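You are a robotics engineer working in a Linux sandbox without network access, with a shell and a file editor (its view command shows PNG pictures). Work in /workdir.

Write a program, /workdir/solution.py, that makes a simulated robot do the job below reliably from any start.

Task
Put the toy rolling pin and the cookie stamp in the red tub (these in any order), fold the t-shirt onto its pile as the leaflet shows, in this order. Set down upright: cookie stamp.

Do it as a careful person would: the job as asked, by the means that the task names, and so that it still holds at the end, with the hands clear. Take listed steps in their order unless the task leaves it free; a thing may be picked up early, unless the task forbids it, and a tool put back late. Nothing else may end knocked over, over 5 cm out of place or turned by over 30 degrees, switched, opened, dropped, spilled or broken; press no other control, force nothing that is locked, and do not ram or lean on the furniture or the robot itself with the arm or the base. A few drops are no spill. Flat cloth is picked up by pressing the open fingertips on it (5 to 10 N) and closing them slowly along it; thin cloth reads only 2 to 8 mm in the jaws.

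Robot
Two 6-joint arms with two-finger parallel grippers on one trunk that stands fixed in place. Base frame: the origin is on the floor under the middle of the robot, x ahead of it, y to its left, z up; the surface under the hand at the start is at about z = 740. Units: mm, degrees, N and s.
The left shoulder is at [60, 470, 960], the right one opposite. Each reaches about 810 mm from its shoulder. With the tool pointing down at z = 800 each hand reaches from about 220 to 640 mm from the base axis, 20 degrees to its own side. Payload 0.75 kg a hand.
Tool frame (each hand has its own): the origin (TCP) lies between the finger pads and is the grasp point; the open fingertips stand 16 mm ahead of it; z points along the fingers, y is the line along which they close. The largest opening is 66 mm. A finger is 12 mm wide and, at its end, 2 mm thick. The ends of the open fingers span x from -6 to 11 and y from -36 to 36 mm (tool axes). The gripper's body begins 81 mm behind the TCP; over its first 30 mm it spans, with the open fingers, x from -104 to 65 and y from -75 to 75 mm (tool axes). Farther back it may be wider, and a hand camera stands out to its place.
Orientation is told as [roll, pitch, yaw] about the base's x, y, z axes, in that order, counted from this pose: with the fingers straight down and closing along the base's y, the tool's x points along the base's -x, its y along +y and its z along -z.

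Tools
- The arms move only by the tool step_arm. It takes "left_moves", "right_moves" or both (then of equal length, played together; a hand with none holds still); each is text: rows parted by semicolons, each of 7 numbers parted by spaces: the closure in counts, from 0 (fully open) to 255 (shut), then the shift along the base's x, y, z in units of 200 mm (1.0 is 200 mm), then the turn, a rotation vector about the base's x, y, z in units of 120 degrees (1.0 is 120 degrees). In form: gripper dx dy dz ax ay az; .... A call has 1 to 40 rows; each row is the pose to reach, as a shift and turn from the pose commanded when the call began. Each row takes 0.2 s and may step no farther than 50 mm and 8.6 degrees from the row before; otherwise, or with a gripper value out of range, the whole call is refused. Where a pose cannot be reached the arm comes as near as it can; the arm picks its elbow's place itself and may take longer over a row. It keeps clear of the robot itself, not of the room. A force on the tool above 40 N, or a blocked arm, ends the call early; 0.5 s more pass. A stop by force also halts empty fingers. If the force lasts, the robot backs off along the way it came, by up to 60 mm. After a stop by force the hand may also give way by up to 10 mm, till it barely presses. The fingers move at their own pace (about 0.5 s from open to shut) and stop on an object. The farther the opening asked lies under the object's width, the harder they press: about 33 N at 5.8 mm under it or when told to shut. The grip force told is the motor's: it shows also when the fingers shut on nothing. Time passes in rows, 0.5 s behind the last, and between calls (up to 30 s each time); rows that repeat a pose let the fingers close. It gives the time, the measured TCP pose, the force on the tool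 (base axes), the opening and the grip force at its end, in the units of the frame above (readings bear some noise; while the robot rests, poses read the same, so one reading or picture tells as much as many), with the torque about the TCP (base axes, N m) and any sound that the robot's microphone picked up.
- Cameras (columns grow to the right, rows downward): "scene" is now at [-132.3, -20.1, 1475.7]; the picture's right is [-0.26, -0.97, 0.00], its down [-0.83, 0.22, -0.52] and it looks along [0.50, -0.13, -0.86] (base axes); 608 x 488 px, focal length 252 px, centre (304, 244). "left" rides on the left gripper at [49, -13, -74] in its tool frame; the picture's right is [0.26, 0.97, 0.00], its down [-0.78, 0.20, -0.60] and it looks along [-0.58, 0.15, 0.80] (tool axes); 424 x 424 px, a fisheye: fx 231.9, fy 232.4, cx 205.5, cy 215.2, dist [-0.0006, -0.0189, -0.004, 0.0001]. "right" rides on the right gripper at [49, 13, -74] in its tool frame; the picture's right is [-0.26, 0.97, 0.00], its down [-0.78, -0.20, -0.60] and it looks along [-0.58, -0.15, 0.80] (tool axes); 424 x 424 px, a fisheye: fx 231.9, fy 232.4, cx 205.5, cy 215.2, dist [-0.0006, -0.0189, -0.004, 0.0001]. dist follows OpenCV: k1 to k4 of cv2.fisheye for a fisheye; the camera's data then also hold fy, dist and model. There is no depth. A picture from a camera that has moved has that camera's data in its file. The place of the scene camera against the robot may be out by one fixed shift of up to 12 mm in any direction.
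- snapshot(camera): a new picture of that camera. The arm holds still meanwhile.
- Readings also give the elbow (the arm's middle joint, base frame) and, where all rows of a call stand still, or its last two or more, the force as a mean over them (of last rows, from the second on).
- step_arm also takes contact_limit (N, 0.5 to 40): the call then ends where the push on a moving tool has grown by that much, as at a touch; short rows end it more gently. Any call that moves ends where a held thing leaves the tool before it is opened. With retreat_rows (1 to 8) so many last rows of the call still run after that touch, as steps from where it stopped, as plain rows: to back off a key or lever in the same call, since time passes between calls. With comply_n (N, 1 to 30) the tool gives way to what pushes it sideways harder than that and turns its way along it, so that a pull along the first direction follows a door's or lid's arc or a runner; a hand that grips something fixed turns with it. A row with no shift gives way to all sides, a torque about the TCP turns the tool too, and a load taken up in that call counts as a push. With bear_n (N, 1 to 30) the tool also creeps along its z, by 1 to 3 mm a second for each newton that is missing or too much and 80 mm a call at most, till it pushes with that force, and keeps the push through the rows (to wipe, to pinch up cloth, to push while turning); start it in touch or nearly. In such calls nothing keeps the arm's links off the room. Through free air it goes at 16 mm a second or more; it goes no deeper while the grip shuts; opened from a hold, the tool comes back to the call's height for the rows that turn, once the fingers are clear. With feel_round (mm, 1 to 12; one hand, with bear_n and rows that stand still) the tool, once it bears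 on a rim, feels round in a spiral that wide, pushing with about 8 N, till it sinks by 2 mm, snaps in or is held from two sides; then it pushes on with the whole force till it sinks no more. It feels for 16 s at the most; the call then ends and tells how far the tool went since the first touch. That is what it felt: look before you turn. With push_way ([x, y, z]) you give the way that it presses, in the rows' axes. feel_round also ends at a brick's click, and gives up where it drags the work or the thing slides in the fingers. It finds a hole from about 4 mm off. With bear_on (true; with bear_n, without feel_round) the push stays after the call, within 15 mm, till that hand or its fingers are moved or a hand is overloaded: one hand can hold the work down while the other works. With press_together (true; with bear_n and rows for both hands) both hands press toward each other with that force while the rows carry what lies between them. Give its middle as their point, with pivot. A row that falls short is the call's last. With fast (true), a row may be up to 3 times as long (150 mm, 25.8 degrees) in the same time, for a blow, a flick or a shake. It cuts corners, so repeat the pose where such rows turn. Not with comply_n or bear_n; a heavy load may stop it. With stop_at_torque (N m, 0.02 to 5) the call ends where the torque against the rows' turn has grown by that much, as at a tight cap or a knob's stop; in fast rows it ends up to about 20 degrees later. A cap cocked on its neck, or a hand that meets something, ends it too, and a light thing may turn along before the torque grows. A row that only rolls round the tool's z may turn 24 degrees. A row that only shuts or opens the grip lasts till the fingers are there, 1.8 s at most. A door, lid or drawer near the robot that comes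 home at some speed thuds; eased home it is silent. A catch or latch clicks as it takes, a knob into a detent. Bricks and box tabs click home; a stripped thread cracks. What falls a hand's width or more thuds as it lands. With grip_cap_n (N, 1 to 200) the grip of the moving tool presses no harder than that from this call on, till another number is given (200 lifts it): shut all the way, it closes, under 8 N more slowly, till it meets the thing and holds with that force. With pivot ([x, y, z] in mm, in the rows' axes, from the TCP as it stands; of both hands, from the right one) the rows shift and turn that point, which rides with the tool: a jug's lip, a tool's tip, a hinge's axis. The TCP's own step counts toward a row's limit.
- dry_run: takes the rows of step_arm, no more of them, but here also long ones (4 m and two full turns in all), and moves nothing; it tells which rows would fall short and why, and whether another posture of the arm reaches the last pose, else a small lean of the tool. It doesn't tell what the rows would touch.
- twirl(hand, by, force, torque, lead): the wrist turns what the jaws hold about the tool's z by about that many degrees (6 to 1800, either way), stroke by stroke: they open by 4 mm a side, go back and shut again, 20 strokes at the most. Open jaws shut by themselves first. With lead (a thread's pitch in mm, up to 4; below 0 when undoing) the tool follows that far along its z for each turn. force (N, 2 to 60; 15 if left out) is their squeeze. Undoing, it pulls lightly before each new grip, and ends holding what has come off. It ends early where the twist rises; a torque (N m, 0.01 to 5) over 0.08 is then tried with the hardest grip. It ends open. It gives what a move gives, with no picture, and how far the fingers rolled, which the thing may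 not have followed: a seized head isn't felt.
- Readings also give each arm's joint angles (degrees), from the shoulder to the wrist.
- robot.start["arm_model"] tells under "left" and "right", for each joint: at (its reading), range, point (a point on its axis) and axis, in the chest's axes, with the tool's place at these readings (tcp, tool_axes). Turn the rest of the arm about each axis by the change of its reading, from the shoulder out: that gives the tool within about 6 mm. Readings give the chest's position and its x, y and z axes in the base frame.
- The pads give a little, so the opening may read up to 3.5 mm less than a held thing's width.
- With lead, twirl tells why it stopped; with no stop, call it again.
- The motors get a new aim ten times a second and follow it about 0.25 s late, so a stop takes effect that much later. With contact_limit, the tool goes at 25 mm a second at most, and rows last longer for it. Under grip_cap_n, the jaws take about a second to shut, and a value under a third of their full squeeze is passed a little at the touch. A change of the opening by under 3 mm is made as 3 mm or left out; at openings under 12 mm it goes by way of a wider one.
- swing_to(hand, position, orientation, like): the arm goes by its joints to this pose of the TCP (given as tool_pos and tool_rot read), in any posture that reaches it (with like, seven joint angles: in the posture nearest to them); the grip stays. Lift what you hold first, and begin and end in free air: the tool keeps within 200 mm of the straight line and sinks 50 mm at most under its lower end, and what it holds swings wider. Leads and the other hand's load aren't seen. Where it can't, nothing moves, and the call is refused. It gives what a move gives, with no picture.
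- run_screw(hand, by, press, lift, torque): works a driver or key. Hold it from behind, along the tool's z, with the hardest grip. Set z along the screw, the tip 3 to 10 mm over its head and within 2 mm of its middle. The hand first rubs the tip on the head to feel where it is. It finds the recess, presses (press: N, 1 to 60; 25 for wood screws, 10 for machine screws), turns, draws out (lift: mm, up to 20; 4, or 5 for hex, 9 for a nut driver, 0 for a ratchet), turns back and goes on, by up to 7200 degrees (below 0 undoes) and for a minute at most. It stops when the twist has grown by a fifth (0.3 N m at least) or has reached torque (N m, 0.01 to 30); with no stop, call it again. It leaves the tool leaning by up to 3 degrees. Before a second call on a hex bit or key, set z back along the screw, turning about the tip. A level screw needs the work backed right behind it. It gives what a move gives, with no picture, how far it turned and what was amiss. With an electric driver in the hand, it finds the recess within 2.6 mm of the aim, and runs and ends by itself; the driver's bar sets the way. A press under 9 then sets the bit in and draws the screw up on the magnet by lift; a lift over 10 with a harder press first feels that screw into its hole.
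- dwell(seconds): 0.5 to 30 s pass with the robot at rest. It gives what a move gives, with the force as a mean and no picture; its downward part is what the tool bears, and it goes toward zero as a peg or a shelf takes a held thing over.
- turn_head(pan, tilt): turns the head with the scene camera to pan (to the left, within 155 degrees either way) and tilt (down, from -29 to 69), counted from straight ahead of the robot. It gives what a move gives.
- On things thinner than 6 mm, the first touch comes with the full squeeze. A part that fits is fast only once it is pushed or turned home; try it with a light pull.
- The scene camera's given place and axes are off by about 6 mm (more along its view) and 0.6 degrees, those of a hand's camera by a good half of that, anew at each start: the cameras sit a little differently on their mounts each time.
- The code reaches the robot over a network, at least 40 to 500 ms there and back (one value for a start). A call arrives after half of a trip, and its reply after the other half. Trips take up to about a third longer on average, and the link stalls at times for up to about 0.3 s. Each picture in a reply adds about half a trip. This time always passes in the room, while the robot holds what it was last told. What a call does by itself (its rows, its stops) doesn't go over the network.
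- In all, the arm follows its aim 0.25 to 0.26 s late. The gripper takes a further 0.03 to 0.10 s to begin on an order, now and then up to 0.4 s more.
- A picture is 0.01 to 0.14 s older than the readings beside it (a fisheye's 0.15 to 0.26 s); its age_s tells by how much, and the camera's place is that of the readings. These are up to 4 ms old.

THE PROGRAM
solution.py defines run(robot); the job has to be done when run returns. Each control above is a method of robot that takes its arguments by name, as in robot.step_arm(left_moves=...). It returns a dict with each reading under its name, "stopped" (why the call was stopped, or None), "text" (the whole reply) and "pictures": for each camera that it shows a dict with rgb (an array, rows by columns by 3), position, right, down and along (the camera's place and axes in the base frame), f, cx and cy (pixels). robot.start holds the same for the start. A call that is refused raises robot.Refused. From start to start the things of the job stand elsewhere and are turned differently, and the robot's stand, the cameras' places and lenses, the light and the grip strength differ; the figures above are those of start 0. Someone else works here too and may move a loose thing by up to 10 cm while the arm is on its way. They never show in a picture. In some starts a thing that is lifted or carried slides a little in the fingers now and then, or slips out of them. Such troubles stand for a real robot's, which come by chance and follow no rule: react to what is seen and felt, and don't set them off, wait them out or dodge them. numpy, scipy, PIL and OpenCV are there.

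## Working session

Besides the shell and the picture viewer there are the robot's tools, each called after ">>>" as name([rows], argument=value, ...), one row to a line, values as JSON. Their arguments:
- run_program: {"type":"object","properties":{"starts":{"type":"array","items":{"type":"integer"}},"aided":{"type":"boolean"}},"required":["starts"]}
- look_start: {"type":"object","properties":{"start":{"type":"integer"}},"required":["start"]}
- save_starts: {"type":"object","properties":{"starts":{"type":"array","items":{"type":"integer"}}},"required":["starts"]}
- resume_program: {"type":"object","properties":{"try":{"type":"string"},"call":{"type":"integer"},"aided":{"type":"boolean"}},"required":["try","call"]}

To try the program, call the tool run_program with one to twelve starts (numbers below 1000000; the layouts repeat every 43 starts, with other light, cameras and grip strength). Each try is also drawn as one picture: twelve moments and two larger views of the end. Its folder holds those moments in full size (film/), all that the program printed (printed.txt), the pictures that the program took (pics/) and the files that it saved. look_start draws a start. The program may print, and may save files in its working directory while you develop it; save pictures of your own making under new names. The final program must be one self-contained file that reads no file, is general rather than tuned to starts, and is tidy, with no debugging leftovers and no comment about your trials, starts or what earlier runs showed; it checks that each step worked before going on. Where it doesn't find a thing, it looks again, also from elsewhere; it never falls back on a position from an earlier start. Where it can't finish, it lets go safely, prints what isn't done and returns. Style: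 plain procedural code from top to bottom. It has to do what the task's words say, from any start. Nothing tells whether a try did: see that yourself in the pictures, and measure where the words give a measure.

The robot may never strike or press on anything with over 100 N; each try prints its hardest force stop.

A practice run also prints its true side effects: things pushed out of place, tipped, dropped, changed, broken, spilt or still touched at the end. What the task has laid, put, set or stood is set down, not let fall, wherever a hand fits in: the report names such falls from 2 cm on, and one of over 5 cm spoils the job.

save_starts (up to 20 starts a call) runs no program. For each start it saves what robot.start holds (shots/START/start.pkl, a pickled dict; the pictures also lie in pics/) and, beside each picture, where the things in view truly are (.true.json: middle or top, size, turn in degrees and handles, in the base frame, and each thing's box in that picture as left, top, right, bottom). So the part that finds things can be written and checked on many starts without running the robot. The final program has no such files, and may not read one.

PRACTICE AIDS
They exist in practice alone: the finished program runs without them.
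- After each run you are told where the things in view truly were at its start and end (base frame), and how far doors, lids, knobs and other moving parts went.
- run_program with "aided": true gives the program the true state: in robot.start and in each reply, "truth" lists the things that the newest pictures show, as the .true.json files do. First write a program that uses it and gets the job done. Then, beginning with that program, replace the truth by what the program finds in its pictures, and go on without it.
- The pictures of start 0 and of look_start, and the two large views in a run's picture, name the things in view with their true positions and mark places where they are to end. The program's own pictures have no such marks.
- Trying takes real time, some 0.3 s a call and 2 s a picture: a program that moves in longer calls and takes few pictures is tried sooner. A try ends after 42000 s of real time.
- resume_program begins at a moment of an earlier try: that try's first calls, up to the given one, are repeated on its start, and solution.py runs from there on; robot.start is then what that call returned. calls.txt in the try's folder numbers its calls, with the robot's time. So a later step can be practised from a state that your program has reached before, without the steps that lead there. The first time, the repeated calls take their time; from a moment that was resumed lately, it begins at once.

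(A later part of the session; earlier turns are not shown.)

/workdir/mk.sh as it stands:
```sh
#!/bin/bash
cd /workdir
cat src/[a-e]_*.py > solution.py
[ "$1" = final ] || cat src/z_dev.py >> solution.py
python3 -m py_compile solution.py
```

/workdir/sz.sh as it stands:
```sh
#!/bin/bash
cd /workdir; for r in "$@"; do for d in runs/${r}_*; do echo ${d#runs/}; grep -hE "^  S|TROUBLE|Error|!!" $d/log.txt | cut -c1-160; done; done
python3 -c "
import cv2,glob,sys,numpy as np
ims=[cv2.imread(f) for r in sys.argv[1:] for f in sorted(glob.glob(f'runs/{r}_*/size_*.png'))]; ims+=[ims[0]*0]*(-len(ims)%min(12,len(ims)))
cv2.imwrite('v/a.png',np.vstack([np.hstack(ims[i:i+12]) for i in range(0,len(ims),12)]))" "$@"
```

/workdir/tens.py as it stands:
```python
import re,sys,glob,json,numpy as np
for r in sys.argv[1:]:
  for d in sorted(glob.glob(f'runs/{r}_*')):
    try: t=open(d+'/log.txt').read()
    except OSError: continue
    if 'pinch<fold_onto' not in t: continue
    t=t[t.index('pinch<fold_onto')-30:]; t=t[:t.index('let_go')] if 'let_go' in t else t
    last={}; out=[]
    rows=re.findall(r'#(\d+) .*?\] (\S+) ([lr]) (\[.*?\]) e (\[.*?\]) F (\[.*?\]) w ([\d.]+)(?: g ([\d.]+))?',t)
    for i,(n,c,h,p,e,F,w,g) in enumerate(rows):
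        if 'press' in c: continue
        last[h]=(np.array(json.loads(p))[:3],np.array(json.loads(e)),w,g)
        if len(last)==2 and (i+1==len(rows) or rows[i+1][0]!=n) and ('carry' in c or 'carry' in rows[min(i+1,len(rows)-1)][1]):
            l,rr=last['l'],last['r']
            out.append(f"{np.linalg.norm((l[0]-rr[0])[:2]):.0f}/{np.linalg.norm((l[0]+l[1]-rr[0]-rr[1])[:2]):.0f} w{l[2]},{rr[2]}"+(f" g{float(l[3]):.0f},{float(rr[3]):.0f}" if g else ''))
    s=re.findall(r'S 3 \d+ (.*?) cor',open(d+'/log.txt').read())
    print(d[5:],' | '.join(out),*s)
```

View /workdir/v/a.png

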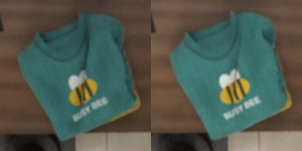

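>>> run_program(starts=[352,353,354,355,356,357,358,359,360,361,362,363], aided=true)

```text
start 352: the program ran to its end; ended at 382 s after 173 calls; force stops 0; side effects: none; picture: runs/156_start352/film.png
truly, at the start (base frame, mm): toy rolling pin middle [320.0, 84.0, 756.0], turned -79.0 degrees; kid tub top [505.0, 210.0, 744.0], turned -90.0 degrees; cookie stamp middle [463.0, 95.0, 771.0], turned -94.0 degrees; teal t-shirt middle [505.0, -140.0, 742.0], its own corners (two of the hem, then the upper outer ends) [[287.0, -7.0, 742.0], [314.0, -307.0, 743.0], [626.0, -360.0, 743.0], [586.0, 99.0, 743.0]], the middle of its top edge [684.0, -124.0, 742.0], 100% lying open; red tub middle [505.0, 210.0, 762.0], turned -90.0 degrees
truly, at the end (base frame, mm): toy rolling pin middle [508.0, 192.0, 760.0], turned 8.0 degrees; kid tub top [505.0, 203.0, 744.0], turned -89.0 degrees; cookie stamp middle [439.0, 212.0, 775.0], turned -81.0 degrees; teal t-shirt middle [455.0, -544.0, 793.0], its own corners (two of the hem, then the upper outer ends) [[528.0, -536.0, 791.0], [539.0, -560.0, 785.0], [491.0, -510.0, 801.0], [498.0, -586.0, 798.0]], the middle of its top edge [541.0, -543.0, 782.0], 27% lying open; jam tart middle [365.0, -715.0, 750.0], turned -90.0 degrees; folded yellow t-shirt middle [458.0, -538.0, 770.0], turned -90.0 degrees; hexagon cake middle [345.0, 610.0, 758.0], turned -90.0 degrees; folded pink t-shirt middle [463.0, -543.0, 750.0], turned -90.0 degrees; chocolate brownie middle [455.0, -715.0, 751.0], turned -95.0 degrees; honey bun middle [365.0, -800.0, 752.0], turned -90.0 degrees; cake square middle [455.0, -800.0, 752.0], turned -86.0 degrees; red tub middle [505.0, 203.0, 762.0], turned -89.0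 degrees; low wooden block middle [450.0, 720.0, 753.0], turned -90.0 degrees; white pastry box inner wall middle [440.0, -902.0, 741.0], turned to 0.0 degrees (shut 90.0, open 0.0); white pastry box right front ear middle [334.0, -956.0, 741.0], turned to -0.0 degrees (shut 90.0, open 0.0); white pastry box wall top middle [440.0, -929.0, 741.0], turned to -0.0 degrees (shut 90.0, open 0.0)
truly, parts that move: white pastry box inner wall turns from 90 (shut) to 0 (open) degrees: 0 at the start, 0 to 0 on the way, 0 at the end; white pastry box right front ear turns from 90 (shut) to 0 (open) degrees: -0 at the start, -0 to -0 on the way, -0 at the end; white pastry box wall top turns from 90 (shut) to 0 (open) degrees: -0 at the start, -0 to -0 on the way, -0 at the end; white pastry box front wall turns from 90 (shut) to 0 (open) degrees: -0 at the start, -0 to -0 on the way, -0 at the end

start 353: the program ran to its end; ended at 252 s after 128 calls; force stops 0; side effects: none; picture: runs/156_start353/film.png
truly, at the start (base frame, mm): toy rolling pin middle [283.0, 204.0, 756.0], turned -87.0 degrees; kid tub top [455.0, 260.0, 744.0], turned -90.0 degrees; cookie stamp middle [396.0, 107.0, 771.0], turned -99.0 degrees; teal t-shirt middle [455.0, -90.0, 742.0], its own corners (two of the hem, then the upper outer ends) [[237.0, 43.0, 742.0], [264.0, -257.0, 743.0], [576.0, -310.0, 743.0], [536.0, 149.0, 743.0]], the middle of its top edge [634.0, -74.0, 742.0], 100% lying open; red tub middle [455.0, 260.0, 762.0], turned -90.0 degrees; folded yellow t-shirt middle [363.0, -420.0, 770.0], turned -97.0 degrees; folded pink t-shirt middle [368.0, -416.0, 750.0], turned -99.0 degrees
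truly, at the end (base frame, mm): toy rolling pin middle [459.0, 246.0, 760.0], turned 4.0 degrees; kid tub top [455.0, 259.0, 744.0], turned -90.0 degrees; cookie stamp middle [391.0, 277.0, 775.0], turned -82.0 degrees; teal t-shirt middle [373.0, -414.0, 793.0], its own corners (two of the hem, then the upper outer ends) [[467.0, -397.0, 795.0], [441.0, -485.0, 785.0], [405.0, -422.0, 788.0], [411.0, -470.0, 795.0]], the middle of its top edge [472.0, -420.0, 783.0], 28% lying open; jam tart middle [315.0, -665.0, 750.0], turned -90.0 degrees; chocolate brownie middle [405.0, -665.0, 751.0], turned -95.0 degrees; honey bun middle [315.0, -750.0, 752.0], turned -90.0 degrees; cake square middle [405.0, -750.0, 752.0], turned -86.0 degrees; folded yellow t-shirt middle [379.0, -413.0, 770.0], turned -100.0 degrees; folded pink t-shirt middle [382.0, -418.0, 750.0], turned -101.0 degrees; hexagon cake middle [295.0, 660.0, 758.0], turned -90.0 degrees; red tub middle [455.0, 259.0, 762.0], turned -90.0 degrees; white pastry box inner wall middle [390.0, -852.0, 741.0], turned to 0.0 degrees (shut 90.0, open 0.0); t-shirt leaflet middle [629.0, -558.0, 873.0], turned -89.0 degrees; white pastry box wall top middle [390.0, -879.0, 741.0], turned to -0.0 degrees (shut 90.0, open 0.0); birthday candle middle [424.0, 720.0, 775.0], turned -90.0 degrees
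truly, parts that move: white pastry box inner wall turns from 90 (shut) to 0 (open) degrees: 0 at the start, 0 to 0 on the way, 0 at the end; white pastry box wall top turns from 90 (shut) to 0 (open) degrees: -0 at the start, -0 to -0 on the way, -0 at the end; white pastry box right front ear turns from 90 (shut) to 0 (open) degrees: -0 at the start, -0 to -0 on the way, -0 at the end; white pastry box front wall turns from 90 (shut) to 0 (open) degrees: -0 at the start, -0 to -0 on the way, -0 at the end; white pastry box left front ear turns from 90 (shut) to 0 (open) degrees: -0 at the start, -0 to -0 on the way, -0 at the end

start 354: the program ran to its end; ended at 360 s after 175 calls; force stops 0; side effects: none; picture: runs/156_start354/film.png
truly, at the start (base frame, mm): toy rolling pin middle [327.0, 166.0, 756.0], turned 119.0 degrees; kid tub top [505.0, 160.0, 744.0], turned -90.0 degrees; cookie stamp middle [368.0, 19.0, 771.0], turned -51.0 degrees; teal t-shirt middle [505.0, -190.0, 742.0], its own corners (two of the hem, then the upper outer ends) [[287.0, -57.0, 742.0], [314.0, -357.0, 743.0], [626.0, -410.0, 743.0], [586.0, 49.0, 743.0]], the middle of its top edge [684.0, -174.0, 742.0], 100% lying open; red tub middle [505.0, 160.0, 762.0], turned -90.0 degrees
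truly, at the end (base frame, mm): toy rolling pin middle [516.0, 140.0, 760.0], turned -178.0 degrees; kid tub top [505.0, 155.0, 744.0], turned -90.0 degrees; cookie stamp middle [446.0, 172.0, 775.0], turned -33.0 degrees; teal t-shirt middle [412.0, -583.0, 793.0], its own corners (two of the hem, then the upper outer ends) [[504.0, -579.0, 796.0], [491.0, -612.0, 789.0], [453.0, -600.0, 789.0], [467.0, -620.0, 797.0]], the middle of its top edge [514.0, -577.0, 796.0], 28% lying open; folded yellow t-shirt middle [415.0, -584.0, 770.0], turned -90.0 degrees; folded pink t-shirt middle [419.0, -588.0, 750.0], turned -90.0 degrees; hexagon cake middle [345.0, 560.0, 758.0], turned -90.0 degrees; jam tart middle [365.0, -765.0, 750.0], turned -90.0 degrees; chocolate brownie middle [455.0, -765.0, 751.0], turned -95.0 degrees; hexagon cake middle [345.0, 650.0, 758.0], turned -90.0 degrees; honey bun middle [365.0, -850.0, 752.0], turned -90.0 degrees; cake square middle [455.0, -850.0, 752.0], turned -86.0 degrees; low wooden block middle [450.0, 670.0, 753.0], turned -90.0 degrees; red tub middle [505.0, 155.0, 762.0], turned -90.0 degrees; white pastry box inner wall middle [440.0, -952.0, 741.0], turned to 0.0 degrees (shut 90.0, open 0.0); t-shirt leaflet middle [706.0, -704.0, 873.0], turned -86.0 degrees
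truly, parts that move: white pastry box inner wall turns from 90 (shut) to 0 (open) degrees: 0 at the start, 0 to 0 on the way, 0 at the end; white pastry box wall top turns from 90 (shut) to 0 (open) degrees: -0 at the start, -0 to -0 on the way, -0 at the end; white pastry box front wall turns from 90 (shut) to 0 (open) degrees: -0 at the start, -0 to -0 on the way, -0 at the end; white pastry box right front ear turns from 90 (shut) to 0 (open) degrees: -0 at the start, -0 to -0 on the way, -0 at the end

start 355: the program ran to its end; ended at 355 s after 168 calls; force stops 0; side effects: none; picture: runs/156_start355/film.png
truly, at the start (base frame, mm): toy rolling pin middle [354.0, 167.0, 756.0], turned -96.0 degrees; kid tub top [555.0, 160.0, 744.0], turned -90.0 degrees; cookie stamp middle [430.0, 37.0, 771.0], turned -104.0 degrees; teal t-shirt middle [555.0, -189.0, 742.0], its own corners (two of the hem, then the upper outer ends) [[337.0, -57.0, 742.0], [364.0, -357.0, 743.0], [676.0, -410.0, 743.0], [635.0, 49.0, 743.0]], the middle of its top edge [734.0, -174.0, 742.0], 100% lying open; red tub middle [555.0, 160.0, 762.0], turned -90.0 degrees
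truly, at the end (base frame, mm): toy rolling pin middle [561.0, 150.0, 760.0], turned 4.0 degrees; kid tub top [555.0, 160.0, 744.0], turned -90.0 degrees; cookie stamp middle [491.0, 179.0, 775.0], turned -89.0 degrees; teal t-shirt middle [445.0, -581.0, 793.0], its own corners (two of the hem, then the upper outer ends) [[519.0, -547.0, 789.0], [528.0, -593.0, 788.0], [482.0, -578.0, 785.0], [499.0, -575.0, 789.0]], the middle of its top edge [546.0, -584.0, 783.0], 30% lying open; folded yellow t-shirt middle [450.0, -575.0, 770.0], turned -84.0 degrees; hexagon cake middle [395.0, 560.0, 758.0], turned -90.0 degrees; folded pink t-shirt middle [456.0, -575.0, 750.0], turned -84.0 degrees; jam tart middle [415.0, -765.0, 750.0], turned -90.0 degrees; hexagon cake middle [395.0, 650.0, 758.0], turned -90.0 degrees; chocolate brownie middle [505.0, -765.0, 751.0], turned -95.0 degrees; honey bun middle [415.0, -850.0, 752.0], turned -90.0 degrees; cake square middle [505.0, -850.0, 752.0], turned -86.0 degrees; low wooden block middle [500.0, 670.0, 753.0], turned -90.0 degrees; t-shirt leaflet middle [705.0, -652.0, 873.0], turned -90.0 degrees
truly, parts that move: white pastry box inner wall turns from 90 (shut) to 0 (open) degrees: 0 at the start, 0 to 0 on the way, 0 at the end; white pastry box left front ear turns from 90 (shut) to 0 (open) degrees: -0 at the start, -0 to -0 on the way, -0 at the end; white pastry box wall top turns from 90 (shut) to 0 (open) degrees: -0 at the start, -0 to -0 on the way, -0 at the end

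start 356: the program ran to its end; ended at 402 s after 177 calls; force stops 0; side effects: none; picture: runs/156_start356/film.png
truly, at the start (base frame, mm): toy rolling pin middle [366.0, 127.0, 756.0], turned -103.0 degrees; kid tub top [555.0, 160.0, 744.0], turned -90.0 degrees; cookie stamp middle [504.0, -1.0, 771.0], turned -79.0 degrees; teal t-shirt middle [555.0, -190.0, 742.0], its own corners (two of the hem, then the upper outer ends) [[337.0, -57.0, 742.0], [364.0, -357.0, 743.0], [676.0, -410.0, 743.0], [636.0, 49.0, 743.0]], the middle of its top edge [734.0, -174.0, 742.0], 100% lying open; red tub middle [555.0, 160.0, 762.0], turned -90.0 degrees
truly, at the end (base frame, mm): toy rolling pin middle [559.0, 139.0, 760.0], turned 5.0 degrees; kid tub top [557.0, 154.0, 744.0], turned -90.0 degrees; cookie stamp middle [487.0, 167.0, 775.0], turned -67.0 degrees; teal t-shirt middle [447.0, -572.0, 792.0], its own corners (two of the hem, then the upper outer ends) [[524.0, -511.0, 791.0], [531.0, -607.0, 787.0], [495.0, -594.0, 787.0], [505.0, -588.0, 794.0]], the middle of its top edge [541.0, -546.0, 782.0], 30% lying open; folded yellow t-shirt middle [451.0, -576.0, 770.0], turned -83.0 degrees; folded pink t-shirt middle [456.0, -575.0, 750.0], turned -82.0 degrees; hexagon cake middle [395.0, 560.0, 758.0], turned -90.0 degrees; jam tart middle [415.0, -765.0, 750.0], turned -90.0 degrees; hexagon cake middle [395.0, 650.0, 758.0], turned -90.0 degrees; chocolate brownie middle [505.0, -765.0, 751.0], turned -95.0 degrees; honey bun middle [415.0, -850.0, 752.0], turned -90.0 degrees; cake square middle [505.0, -850.0, 752.0], turned -86.0 degrees; low wooden block middle [500.0, 670.0, 753.0], turned -90.0 degrees
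truly, parts that move: white pastry box inner wall turns from 90 (shut) to 0 (open) degrees: 0 at the start, 0 to 0 on the way, 0 at the end; white pastry box front wall turns from 90 (shut) to 0 (open) degrees: -0 at the start, -0 to -0 on the way, -0 at the end; white pastry box right front ear turns from 90 (shut) to 0 (open) degrees: -0 at the start, -0 to -0 on the way, -0 at the end

start 357: the program ran to its end; ended at 374 s after 179 calls; force stops 0; side effects: none; picture: runs/156_start357/film.png
truly, at the start (base frame, mm): toy rolling pin middle [327.0, 151.0, 756.0], turned 67.0 degrees; kid tub top [505.0, 110.0, 744.0], turned -90.0 degrees; cookie stamp middle [442.0, -51.0, 771.0], turned -58.0 degrees; teal t-shirt middle [505.0, -239.0, 742.0], its own corners (two of the hem, then the upper outer ends) [[287.0, -107.0, 742.0], [314.0, -407.0, 743.0], [626.0, -460.0, 743.0], [586.0, -1.0, 743.0]], the middle of its top edge [684.0, -224.0, 742.0], 100% lying open; red tub middle [505.0, 110.0, 762.0], turned -90.0 degrees
truly, at the end (base frame, mm): toy rolling pin middle [504.0, 92.0, 760.0], turned -177.0 degrees; kid tub top [505.0, 104.0, 744.0], turned -89.0 degrees; cookie stamp middle [436.0, 119.0, 775.0], turned -46.0 degrees; teal t-shirt middle [399.0, -580.0, 792.0], its own corners (two of the hem, then the upper outer ends) [[484.0, -560.0, 788.0], [482.0, -610.0, 793.0], [437.0, -573.0, 788.0], [452.0, -606.0, 793.0]], the middle of its top edge [493.0, -583.0, 788.0], 27% lying open; folded yellow t-shirt middle [400.0, -581.0, 770.0], turned -91.0 degrees; hexagon cake middle [345.0, 510.0, 758.0], turned -90.0 degrees; folded pink t-shirt middle [405.0, -586.0, 750.0], turned -92.0 degrees; hexagon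 cake middle [345.0, 600.0, 758.0], turned -90.0 degrees; birthday candle middle [474.0, 570.0, 775.0], turned -90.0 degrees; jam tart middle [365.0, -815.0, 750.0], turned -90.0 degrees; birthday candle middle [474.0, 620.0, 775.0], turned -90.0 degrees; low wooden block middle [450.0, 620.0, 753.0], turned -90.0 degrees; chocolate brownie middle [455.0, -815.0, 751.0], turned -95.0 degrees; honey bun middle [365.0, -900.0, 752.0], turned -90.0 degrees; cake square middle [455.0, -900.0, 752.0], turned -86.0 degrees; t-shirt leaflet middle [683.0, -751.0, 873.0], turned -82.0 degrees
truly, parts that move: white pastry box inner wall turns from 90 (shut) to 0 (open) degrees: 0 at the start, 0 to 0 on the way, 0 at the end; white pastry box wall top turns from 90 (shut) to 0 (open) degrees: -0 at the start, -0 to -0 on the way, -0 at the end

start 358: the program ran to its end; ended at 389 s after 181 calls; force stops 0; side effects: none; picture: runs/156_start358/film.png
truly, at the start (base frame, mm): toy rolling pin middle [358.0, 68.0, 756.0], turned -94.0 degrees; kid tub top [555.0, 160.0, 744.0], turned -90.0 degrees; cookie stamp middle [478.0, 38.0, 771.0], turned -86.0 degrees; teal t-shirt middle [555.0, -190.0, 742.0], its own corners (two of the hem, then the upper outer ends) [[337.0, -57.0, 742.0], [364.0, -357.0, 743.0], [676.0, -410.0, 743.0], [636.0, 49.0, 743.0]], the middle of its top edge [734.0, -174.0, 742.0], 100% lying open; red tub middle [555.0, 160.0, 762.0], turned -90.0 degrees
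truly, at the end (base frame, mm): toy rolling pin middle [553.0, 140.0, 760.0], turned 4.0 degrees; kid tub top [555.0, 154.0, 744.0], turned -90.0 degrees; cookie stamp middle [490.0, 170.0, 775.0], turned -75.0 degrees; teal t-shirt middle [472.0, -581.0, 793.0], its own corners (two of the hem, then the upper outer ends) [[548.0, -542.0, 787.0], [541.0, -606.0, 782.0], [531.0, -572.0, 788.0], [528.0, -624.0, 799.0]], the middle of its top edge [573.0, -572.0, 782.0], 29% lying open; hexagon cake middle [395.0, 560.0, 758.0], turned -90.0 degrees; folded yellow t-shirt middle [485.0, -581.0, 770.0], turned -84.0 degrees; jam tart middle [415.0, -765.0, 750.0], turned -90.0 degrees; folded pink t-shirt middle [491.0, -581.0, 750.0], turned -83.0 degrees; hexagon cake middle [395.0, 650.0, 758.0], turned -90.0 degrees; chocolate brownie middle [505.0, -765.0, 751.0], turned -95.0 degrees; honey bun middle [415.0, -850.0, 752.0], turned -90.0 degrees; cake square middle [505.0, -850.0, 752.0], turned -86.0 degrees; low wooden block middle [500.0, 670.0, 753.0], turned -90.0 degrees
truly, parts that move: white pastry box inner wall turns from 90 (shut) to 0 (open) degrees: 0 at the start, 0 to 0 on the way, 0 at the end; white pastry box wall top turns from 90 (shut) to 0 (open) degrees: -0 at the start, -0 to -0 on the way, -0 at the end; white pastry box front wall turns from 90 (shut) to 0 (open) degrees: -0 at the start, -0 to -0 on the way, -0 at the end

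start 359: the program ran to its end; ended at 328 s after 171 calls; force stops 0; side effects: none; picture: runs/156_start359/film.png
truly, at the start (base frame, mm): toy rolling pin middle [323.0, 146.0, 756.0], turned -106.0 degrees; kid tub top [505.0, 210.0, 744.0], turned -90.0 degrees; cookie stamp middle [461.0, 61.0, 771.0], turned -70.0 degrees; teal t-shirt middle [505.0, -140.0, 742.0], its own corners (two of the hem, then the upper outer ends) [[287.0, -7.0, 742.0], [314.0, -307.0, 743.0], [626.0, -360.0, 743.0], [586.0, 99.0, 743.0]], the middle of its top edge [684.0, -124.0, 742.0], 100% lying open; red tub middle [505.0, 210.0, 762.0], turned -90.0 degrees; folded yellow t-shirt middle [399.0, -442.0, 770.0], turned -89.0 degrees; folded pink t-shirt middle [405.0, -437.0, 750.0], turned -91.0 degrees
truly, at the end (base frame, mm): toy rolling pin middle [507.0, 193.0, 760.0], turned 3.0 degrees; kid tub top [508.0, 207.0, 744.0], turned -90.0 degrees; cookie stamp middle [441.0, 224.0, 775.0], turned -55.0 degrees; teal t-shirt middle [404.0, -427.0, 793.0], its own corners (two of the hem, then the upper outer ends) [[481.0, -403.0, 790.0], [484.0, -461.0, 786.0], [444.0, -431.0, 793.0], [451.0, -469.0, 802.0]], the middle of its top edge [502.0, -414.0, 780.0], 28% lying open; jam tart middle [365.0, -715.0, 750.0], turned -90.0 degrees; chocolate brownie middle [455.0, -715.0, 751.0], turned -95.0 degrees; hexagon cake middle [345.0, 610.0, 758.0], turned -90.0 degrees; honey bun middle [365.0, -800.0, 752.0], turned -90.0 degrees; folded yellow t-shirt middle [400.0, -429.0, 770.0], turned -89.0 degrees; folded pink t-shirt middle [407.0, -432.0, 750.0], turned -89.0 degrees; cake square middle [455.0, -800.0, 752.0], turned -86.0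 degrees; hexagon cake middle [345.0, 700.0, 758.0], turned -90.0 degrees; red tub middle [508.0, 207.0, 762.0], turned -90.0 degrees; white pastry box inner wall middle [440.0, -902.0, 741.0], turned to 0.0 degrees (shut 90.0, open 0.0); birthday candle middle [474.0, 720.0, 775.0], turned -90.0 degrees; low wooden block middle [450.0, 720.0, 753.0], turned -90.0 degrees
truly, parts that move: white pastry box inner wall turns from 90 (shut) to 0 (open) degrees: 0 at the start, 0 to 0 on the way, 0 at the end; white pastry box right front ear turns from 90 (shut) to 0 (open) degrees: -0 at the start, -0 to -0 on the way, -0 at the end; white pastry box wall top turns from 90 (shut) to 0 (open) degrees: -0 at the start, -0 to -0 on the way, -0 at the end; white pastry box front wall turns from 90 (shut) to 0 (open) degrees: -0 at the start, -0 to -0 on the way, -0 at the end

start 360: the program ran to its end; ended at 333 s after 160 calls; force stops 0; side effects: none; picture: runs/156_start360/film.png
truly, at the start (base frame, mm): toy rolling pin middle [282.0, 118.0, 756.0], turned -81.0 degrees; kid tub top [455.0, 160.0, 744.0], turned -90.0 degrees; cookie stamp middle [383.0, 33.0, 771.0], turned -99.0 degrees; teal t-shirt middle [455.0, -190.0, 742.0], its own corners (two of the hem, then the upper outer ends) [[237.0, -57.0, 742.0], [264.0, -357.0, 743.0], [576.0, -410.0, 743.0], [536.0, 49.0, 743.0]], the middle of its top edge [634.0, -174.0, 742.0], 100% lying open; red tub middle [455.0, 160.0, 762.0], turned -90.0 degrees; folded yellow t-shirt middle [383.0, -550.0, 770.0], turned -118.0 degrees; folded pink t-shirt middle [385.0, -547.0, 750.0], turned -120.0 degrees
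truly, at the end (base frame, mm): toy rolling pin middle [453.0, 141.0, 760.0], turned 4.0 degrees; kid tub top [455.0, 156.0, 744.0], turned -90.0 degrees; cookie stamp middle [394.0, 175.0, 775.0], turned -87.0 degrees; teal t-shirt middle [381.0, -538.0, 793.0], its own corners (two of the hem, then the upper outer ends) [[443.0, -568.0, 785.0], [420.0, -591.0, 788.0], [412.0, -564.0, 786.0], [418.0, -604.0, 799.0]], the middle of its top edge [479.0, -581.0, 781.0], 29% lying open; folded yellow t-shirt middle [387.0, -542.0, 770.0], turned -118.0 degrees; folded pink t-shirt middle [386.0, -549.0, 750.0], turned -118.0 degrees; hexagon cake middle [295.0, 560.0, 758.0], turned -90.0 degrees; jam tart middle [315.0, -765.0, 750.0], turned -90.0 degrees; chocolate brownie middle [405.0, -765.0, 751.0], turned -95.0 degrees; hexagon cake middle [295.0, 650.0, 758.0], turned -90.0 degrees; honey bun middle [315.0, -850.0, 752.0], turned -90.0 degrees; cake square middle [405.0, -850.0, 752.0], turned -86.0 degrees; low wooden block middle [400.0, 670.0, 753.0], turned -90.0 degrees; t-shirt leaflet middle [647.0, -669.0, 873.0], turned -84.0 degrees; red tub middle [455.0, 156.0, 762.0], turned -90.0 degrees; white pastry box inner wall middle [390.0, -952.0, 741.0], turned to 0.0 degrees (shut 90.0, open 0.0)
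truly, parts that move: white pastry box inner wall turns from 90 (shut) to 0 (open) degrees: 0 at the start, 0 to 0 on the way, 0 at the end; white pastry box wall top turns from 90 (shut) to 0 (open) degrees: -0 at the start, -0 to -0 on the way, -0 at the end; white pastry box front wall turns from 90 (shut) to 0 (open) degrees: -0 at the start, -0 to -0 on the way, -0 at the end

start 361: the program ran to its end; ended at 339 s after 166 calls; force stops 0; side effects: none; picture: runs/156_start361/film.png
truly, at the start (base frame, mm): toy rolling pin middle [316.0, 63.0, 756.0], turned -97.0 degrees; kid tub top [505.0, 110.0, 744.0], turned -90.0 degrees; cookie stamp middle [397.0, -10.0, 771.0], turned -102.0 degrees; teal t-shirt middle [505.0, -240.0, 742.0], its own corners (two of the hem, then the upper outer ends) [[287.0, -107.0, 742.0], [314.0, -407.0, 743.0], [626.0, -460.0, 743.0], [586.0, -1.0, 743.0]], the middle of its top edge [684.0, -224.0, 742.0], 100% lying open; red tub middle [505.0, 110.0, 762.0], turned -90.0 degrees
truly, at the end (base frame, mm): toy rolling pin middle [505.0, 94.0, 760.0], turned 3.0 degrees; kid tub top [505.0, 106.0, 744.0], turned -90.0 degrees; cookie stamp middle [439.0, 124.0, 775.0], turned -89.0 degrees; teal t-shirt middle [415.0, -619.0, 792.0], its own corners (two of the hem, then the upper outer ends) [[507.0, -599.0, 785.0], [484.0, -662.0, 787.0], [457.0, -632.0, 786.0], [449.0, -664.0, 801.0]], the middle of its top edge [508.0, -625.0, 784.0], 28% lying open; folded yellow t-shirt middle [423.0, -620.0, 770.0], turned -95.0 degrees; hexagon cake middle [345.0, 510.0, 758.0], turned -90.0 degrees; folded pink t-shirt middle [427.0, -625.0, 750.0], turned -95.0 degrees; hexagon cake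 middle [345.0, 600.0, 758.0], turned -90.0 degrees; jam tart middle [365.0, -815.0, 750.0], turned -90.0 degrees; birthday candle middle [474.0, 620.0, 775.0], turned -90.0 degrees; low wooden block middle [450.0, 620.0, 753.0], turned -90.0 degrees; chocolate brownie middle [455.0, -815.0, 751.0], turned -95.0 degrees; honey bun middle [365.0, -900.0, 752.0], turned -90.0 degrees; cake square middle [455.0, -900.0, 752.0], turned -86.0 degrees
truly, parts that move: white pastry box inner wall turns from 90 (shut) to 0 (open) degrees: 0 at the start, 0 to 0 on the way, 0 at the end; white pastry box wall top turns from 90 (shut) to 0 (open) degrees: -0 at the start, -0 to -0 on the way, -0 at the end; white pastry box front wall turns from 90 (shut) to 0 (open) degrees: -0 at the start, -0 to -0 on the way, -0 at the end

start 362: the program ran to its end; ended at 365 s after 159 calls; force stops 0; side effects: none; picture: runs/156_start362/film.png
truly, at the start (base frame, mm): toy rolling pin middle [367.0, 173.0, 756.0], turned -107.0 degrees; kid tub top [555.0, 160.0, 744.0], turned -90.0 degrees; cookie stamp middle [426.0, -8.0, 771.0], turned -118.0 degrees; teal t-shirt middle [555.0, -189.0, 742.0], its own corners (two of the hem, then the upper outer ends) [[337.0, -57.0, 742.0], [364.0, -357.0, 743.0], [676.0, -410.0, 743.0], [635.0, 49.0, 743.0]], the middle of its top edge [734.0, -174.0, 742.0], 100% lying open; red tub middle [555.0, 160.0, 762.0], turned -90.0 degrees; folded yellow t-shirt middle [441.0, -552.0, 770.0], turned -91.0 degrees; folded pink t-shirt middle [447.0, -547.0, 750.0], turned -94.0 degrees
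truly, at the end (base frame, mm): toy rolling pin middle [554.0, 146.0, 760.0], turned 3.0 degrees; kid tub top [554.0, 157.0, 744.0], turned -90.0 degrees; cookie stamp middle [490.0, 177.0, 775.0], turned -99.0 degrees; teal t-shirt middle [430.0, -540.0, 792.0], its own corners (two of the hem, then the upper outer ends) [[505.0, -539.0, 793.0], [521.0, -566.0, 787.0], [446.0, -475.0, 794.0], [471.0, -589.0, 798.0]], the middle of its top edge [528.0, -542.0, 790.0], 26% lying open; folded yellow t-shirt middle [435.0, -540.0, 770.0], turned -90.0 degrees; folded pink t-shirt middle [442.0, -544.0, 750.0], turned -90.0 degrees; hexagon cake middle [395.0, 560.0, 758.0], turned -90.0 degrees; jam tart middle [415.0, -765.0, 750.0], turned -90.0 degrees; hexagon cake middle [395.0, 650.0, 758.0], turned -90.0 degrees; chocolate brownie middle [505.0, -765.0, 751.0], turned -95.0 degrees; honey bun middle [415.0, -850.0, 752.0], turned -90.0 degrees; cake square middle [505.0, -850.0, 752.0], turned -86.0 degrees; low wooden block middle [500.0, 670.0, 753.0], turned -90.0 degrees; t-shirt leaflet middle [719.0, -663.0, 873.0], turned -97.0 degrees
truly, parts that move: white pastry box inner wall turns from 90 (shut) to 0 (open) degrees: 0 at the start, 0 to 0 on the way, 0 at the end; white pastry box wall top turns from 90 (shut) to 0 (open) degrees: -0 at the start, -0 to -0 on the way, -0 at the end; white pastry box front wall turns from 90 (shut) to 0 (open) degrees: -0 at the start, -0 to -0 on the way, -0 at the end

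start 363: the program ran to its end; ended at 411 s after 167 calls; force stops 0; side effects: none; picture: runs/156_start363/film.png
truly, at the start (base frame, mm): toy rolling pin middle [284.0, 159.0, 756.0], turned -68.0 degrees; kid tub top [455.0, 160.0, 744.0], turned -90.0 degrees; cookie stamp middle [306.0, -7.0, 771.0], turned -73.0 degrees; teal t-shirt middle [455.0, -190.0, 742.0], its own corners (two of the hem, then the upper outer ends) [[237.0, -57.0, 742.0], [264.0, -357.0, 743.0], [576.0, -410.0, 743.0], [536.0, 49.0, 743.0]], the middle of its top edge [634.0, -174.0, 742.0], 100% lying open; red tub middle [455.0, 160.0, 762.0], turned -90.0 degrees
truly, at the end (base frame, mm): toy rolling pin middle [458.0, 147.0, 760.0], turned 6.0 degrees; kid tub top [457.0, 155.0, 744.0], turned -90.0 degrees; cookie stamp middle [391.0, 175.0, 775.0], turned -52.0 degrees; teal t-shirt middle [378.0, -558.0, 792.0], its own corners (two of the hem, then the upper outer ends) [[447.0, -532.0, 788.0], [461.0, -568.0, 785.0], [386.0, -527.0, 790.0], [452.0, -580.0, 796.0]], the middle of its top edge [478.0, -572.0, 782.0], 29% lying open; folded yellow t-shirt middle [380.0, -552.0, 770.0], turned -82.0 degrees; folded pink t-shirt middle [382.0, -552.0, 750.0], turned -82.0 degrees; hexagon cake middle [295.0, 560.0, 758.0], turned -90.0 degrees; jam tart middle [315.0, -765.0, 750.0], turned -90.0 degrees; chocolate brownie middle [405.0, -765.0, 751.0], turned -95.0 degrees; birthday candle middle [424.0, 620.0, 775.0], turned -90.0 degrees; hexagon cake middle [295.0, 650.0, 758.0], turned -90.0 degrees; honey bun middle [315.0, -850.0, 752.0], turned -90.0 degrees; birthday candle middle [424.0, 670.0, 775.0], turned -90.0 degrees; low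 wooden block middle [400.0, 670.0, 753.0], turned -90.0 degrees; cake square middle [405.0, -850.0, 752.0], turned -86.0 degrees; t-shirt leaflet middle [668.0, -669.0, 873.0], turned -89.0 degrees
truly, parts that move: white pastry box inner wall turns from 90 (shut) to 0 (open) degrees: 0 at the start, 0 to 0 on the way, 0 at the end; white pastry box wall top turns from 90 (shut) to 0 (open) degrees: -0 at the start, -0 to -0 on the way, -0 at the end
```

```bash
cd /workdir && python3 tens.py 156; for d in runs/156_*; do echo ${d#*start} $(grep -h "S 4" $d/log.txt | sed 's/.*rect//') $(cat $d/printed.txt); done; grep -h '!!' runs/156_*/log.txt | cut -c1-200; ./sz.sh 156 > /dev/null
```

```text
156_start352 70/59 w6.2,7.7 g18,5 | 76/68 w6.0,7.3 g18,5 rect 190 174 1 u [-95,97] v [-86,89] top 819 neck [78,-2]
156_start353 72/59 w5.9,7.0 g20,8 | 82/74 w5.5,6.7 g18,6 rect 198 176 1 u [-104,95] v [-85,91] top 817 neck [94,12]
156_start354 78/65 w8.6,8.2 g5,5 | 83/74 w5.5,8.0 g26,5 rect 202 172 3 u [-103,99] v [-87,89] top 815 neck [100,7]
156_start355 80/73 w5.9,5.9 g16,18 | 96/88 w5.6,5.9 g16,17 rect 195 191 -1 u [-99,97] v [-99,93] top 819 neck [91,-18]
156_start356 90/75 w6.5,8.3 g18,6 | 96/89 w6.5,7.9 g18,5 rect 202 183 8 u [-103,97] v [-95,105] top 815 neck [90,22]
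156_start357 88/77 w7.2,8.0 g4,8 | 92/86 w7.2,7.6 g3,7 rect 198 182 2 u [-101,94] v [-84,104] top 819 neck [89,-1]
156_start358 77/70 w8.1,6.2 g11,24 | 89/83 w7.6,6.0 g9,22 rect 191 185 -4 u [-106,91] v [-102,86] top 818 neck [85,2]
156_start359 70/59 w6.3,6.5 g12,10 | 81/73 w6.1,6.3 g12,9 rect 192 172 6 u [-90,104] v [-83,99] top 816 neck [99,14]
156_start360 78/70 w6.5,6.8 g14,7 | 85/80 w5.4,6.5 g24,7 rect 202 179 3 u [-97,106] v [-82,99] top 821 neck [98,8]
156_start361 88/76 w6.5,7.6 g16,12 | 102/93 w6.1,7.2 g15,10 rect 198 177 -1 u [-98,100] v [-87,92] top 821 neck [83,2]
156_start362 70/58 w7.1,8.0 g7,13 | 78/70 w7.0,7.7 g6,12 rect 199 164 -1 u [-101,99] v [-77,89] top 815 neck [92,0]
156_start363 81/68 w7.8,7.6 g9,10 | 90/80 w7.0,7.6 g6,9 rect 200 179 -1 u [-98,103] v [-102,77] top 815 neck [93,-30]
352 195 175 1 u [-95,100] v [-86,89] top 813 neck [83,-5] cor [[-87,75],[-87,-81],[81,-97],[88,79]]
353 205 176 -1 u [-112,94] v [-87,88] top 813 neck [93,9] cor [[-92,-81],[98,-65],[84,84],[-88,76]]
354 204 171 3 u [-106,98] v [-82,92] top 814 neck [99,7] cor [[-86,81],[-93,-78],[89,-73],[82,94]]
355 203 196 -1 u [-101,103] v [-93,104] top 813 neck [95,-19] cor [[-83,76],[-93,-84],[82,-100],[82,86]]
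356 203 183 6 u [-105,99] v [-89,107] top 809 neck [93,19] cor [[-90,82],[-86,-84],[95,-68],[78,109]]
357 201 182 1 u [-110,90] v [-84,100] top 809 neck [93,0] cor [[-82,82],[-86,-86],[87,-80],[81,91]]
358 203 186 -5 u [-113,95] v [-102,82] top 811 neck [88,0] cor [[-91,82],[-105,-68],[59,-104],[90,84]]
359 200 171 6 u [-96,104] v [-81,100] top 811 neck [102,13] cor [[-82,79],[-79,-86],[108,-60],[92,95]]
360 208 180 1 u [-103,106] v [-77,105] top 814 neck [100,9] cor [[-89,-84],[89,-65],[89,94],[-95,79]]
361 197 176 -1 u [-97,100] v [-83,93] top 814 neck [85,2] cor [[-98,-75],[80,-79],[87,87],[-82,88]]
362 198 161 0 u [-102,96] v [-78,84] top 810 neck [93,-2] cor [[-79,81],[-97,-76],[89,-77],[89,78]]
363 204 182 -4 u [-108,100] v [-104,77] top 811 neck [94,-33] cor [[-79,77],[-97,-84],[86,-96],[95,83]]
```

View /workdir/v/a.png

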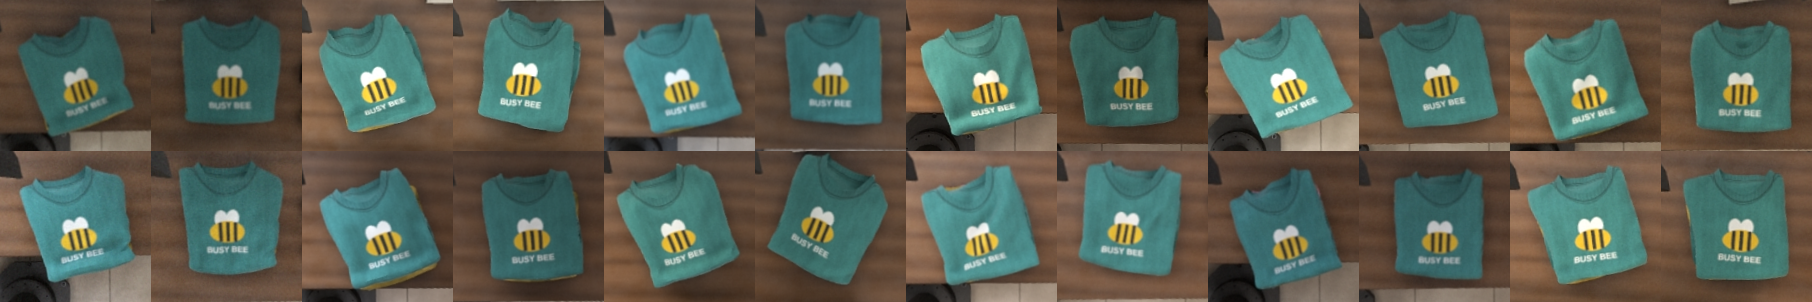

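```bash
cd /workdir && ./mk.sh final && cp -r src src_157 && cp solution.py final_157.py && md5sum solution.py && wc -l solution.py && awk 'length>130' solution.py | wc -l; grep -n "open(\|import os\|truth" solution.py; python3 -m pyflakes solution.py 2>&1 | head; sed -n '/^def fold_onto_pile/,/^def folded_outline/p' solution.py
```

```text
bb6eae4ad3433460d783a315a43b02c2  solution.py
1222 solution.py
0
python3.13: No module named pyflakes
def fold_onto_pile(strip, pile):
    """Lift the strip by its middle and lay it on the pile, so that the hem comes to lie under the collar.

    The fingers hold the turned-in sides near their inner edges, or these would swing out as they hang.
    The last part is slow, so that waves in the cloth have time to spread; one hand alone can finish it.
    """
    if laying_lines(pile, 40)[1] > 40:
        raise Trouble("the pile could not be brought within reach of both hands")
    along = unit(strip.yaw)
    middle = (strip.near + strip.far) / 2 + 5 * along
    grips = dict(zip(HANDS, across(middle, strip.yaw, max(strip.width - 121, 35), PINCH_LEANS, BITE)))
    grips["left"] = grip_pose("left", at(grips["left"], CLOTH + 2), strip.yaw - 90, BITE, MOST_LEAN, PINCH_LEANS[0])
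    shift = hover(grips, strip.outlines)
    if shift is None:
        raise Trouble("the half-folded t-shirt is not where it was seen")
    pile = SimpleNamespace(place=pile.place + shift + 2 * unit(pile.yaw + 90), yaw=pile.yaw + 2)
    pinch(grips, {"left": 5 * unit(strip.yaw + 90), "right": 7 * unit(strip.yaw - 90)}, thickness=5.6, force=10)
    stretch = min(MOST_STRETCH, *(STRETCH_PER_NEWTON * state.reply[hand + "_grip_force"] for hand in HANDS))
    middle, half = (grips["left"] + grips["right"])[:3] / 2, span(grips["left"] - grips["right"]) / 2 + stretch
    lift = [across(at(middle + out * along, CLOTH + height), strip.yaw, half, leans)
            for out, height, leans in ((0, 40, PINCH_LEANS), (10, 140, CARRY_LEANS), (-15, 240, CARRY_LEANS))]
    left, right = map(np.array, zip(*lift + laying_lines(pile, half)[0]))
    left[:, 3] += grips["left"][3] - grips["right"][3]  # a twist between the two pinches would pleat the collar
    carry({"left": left[:-2], "right": right[:-2]}, step=45)
    if not move({"left": left[-2:], "right": right[-2:]}, step=18):
        move({"left": left[-1:], "right": right[-1:]}, step=18)
    let_go({hand: -unit(pile.yaw) for hand in HANDS}, opening=30)


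def folded_outline(pile):
```

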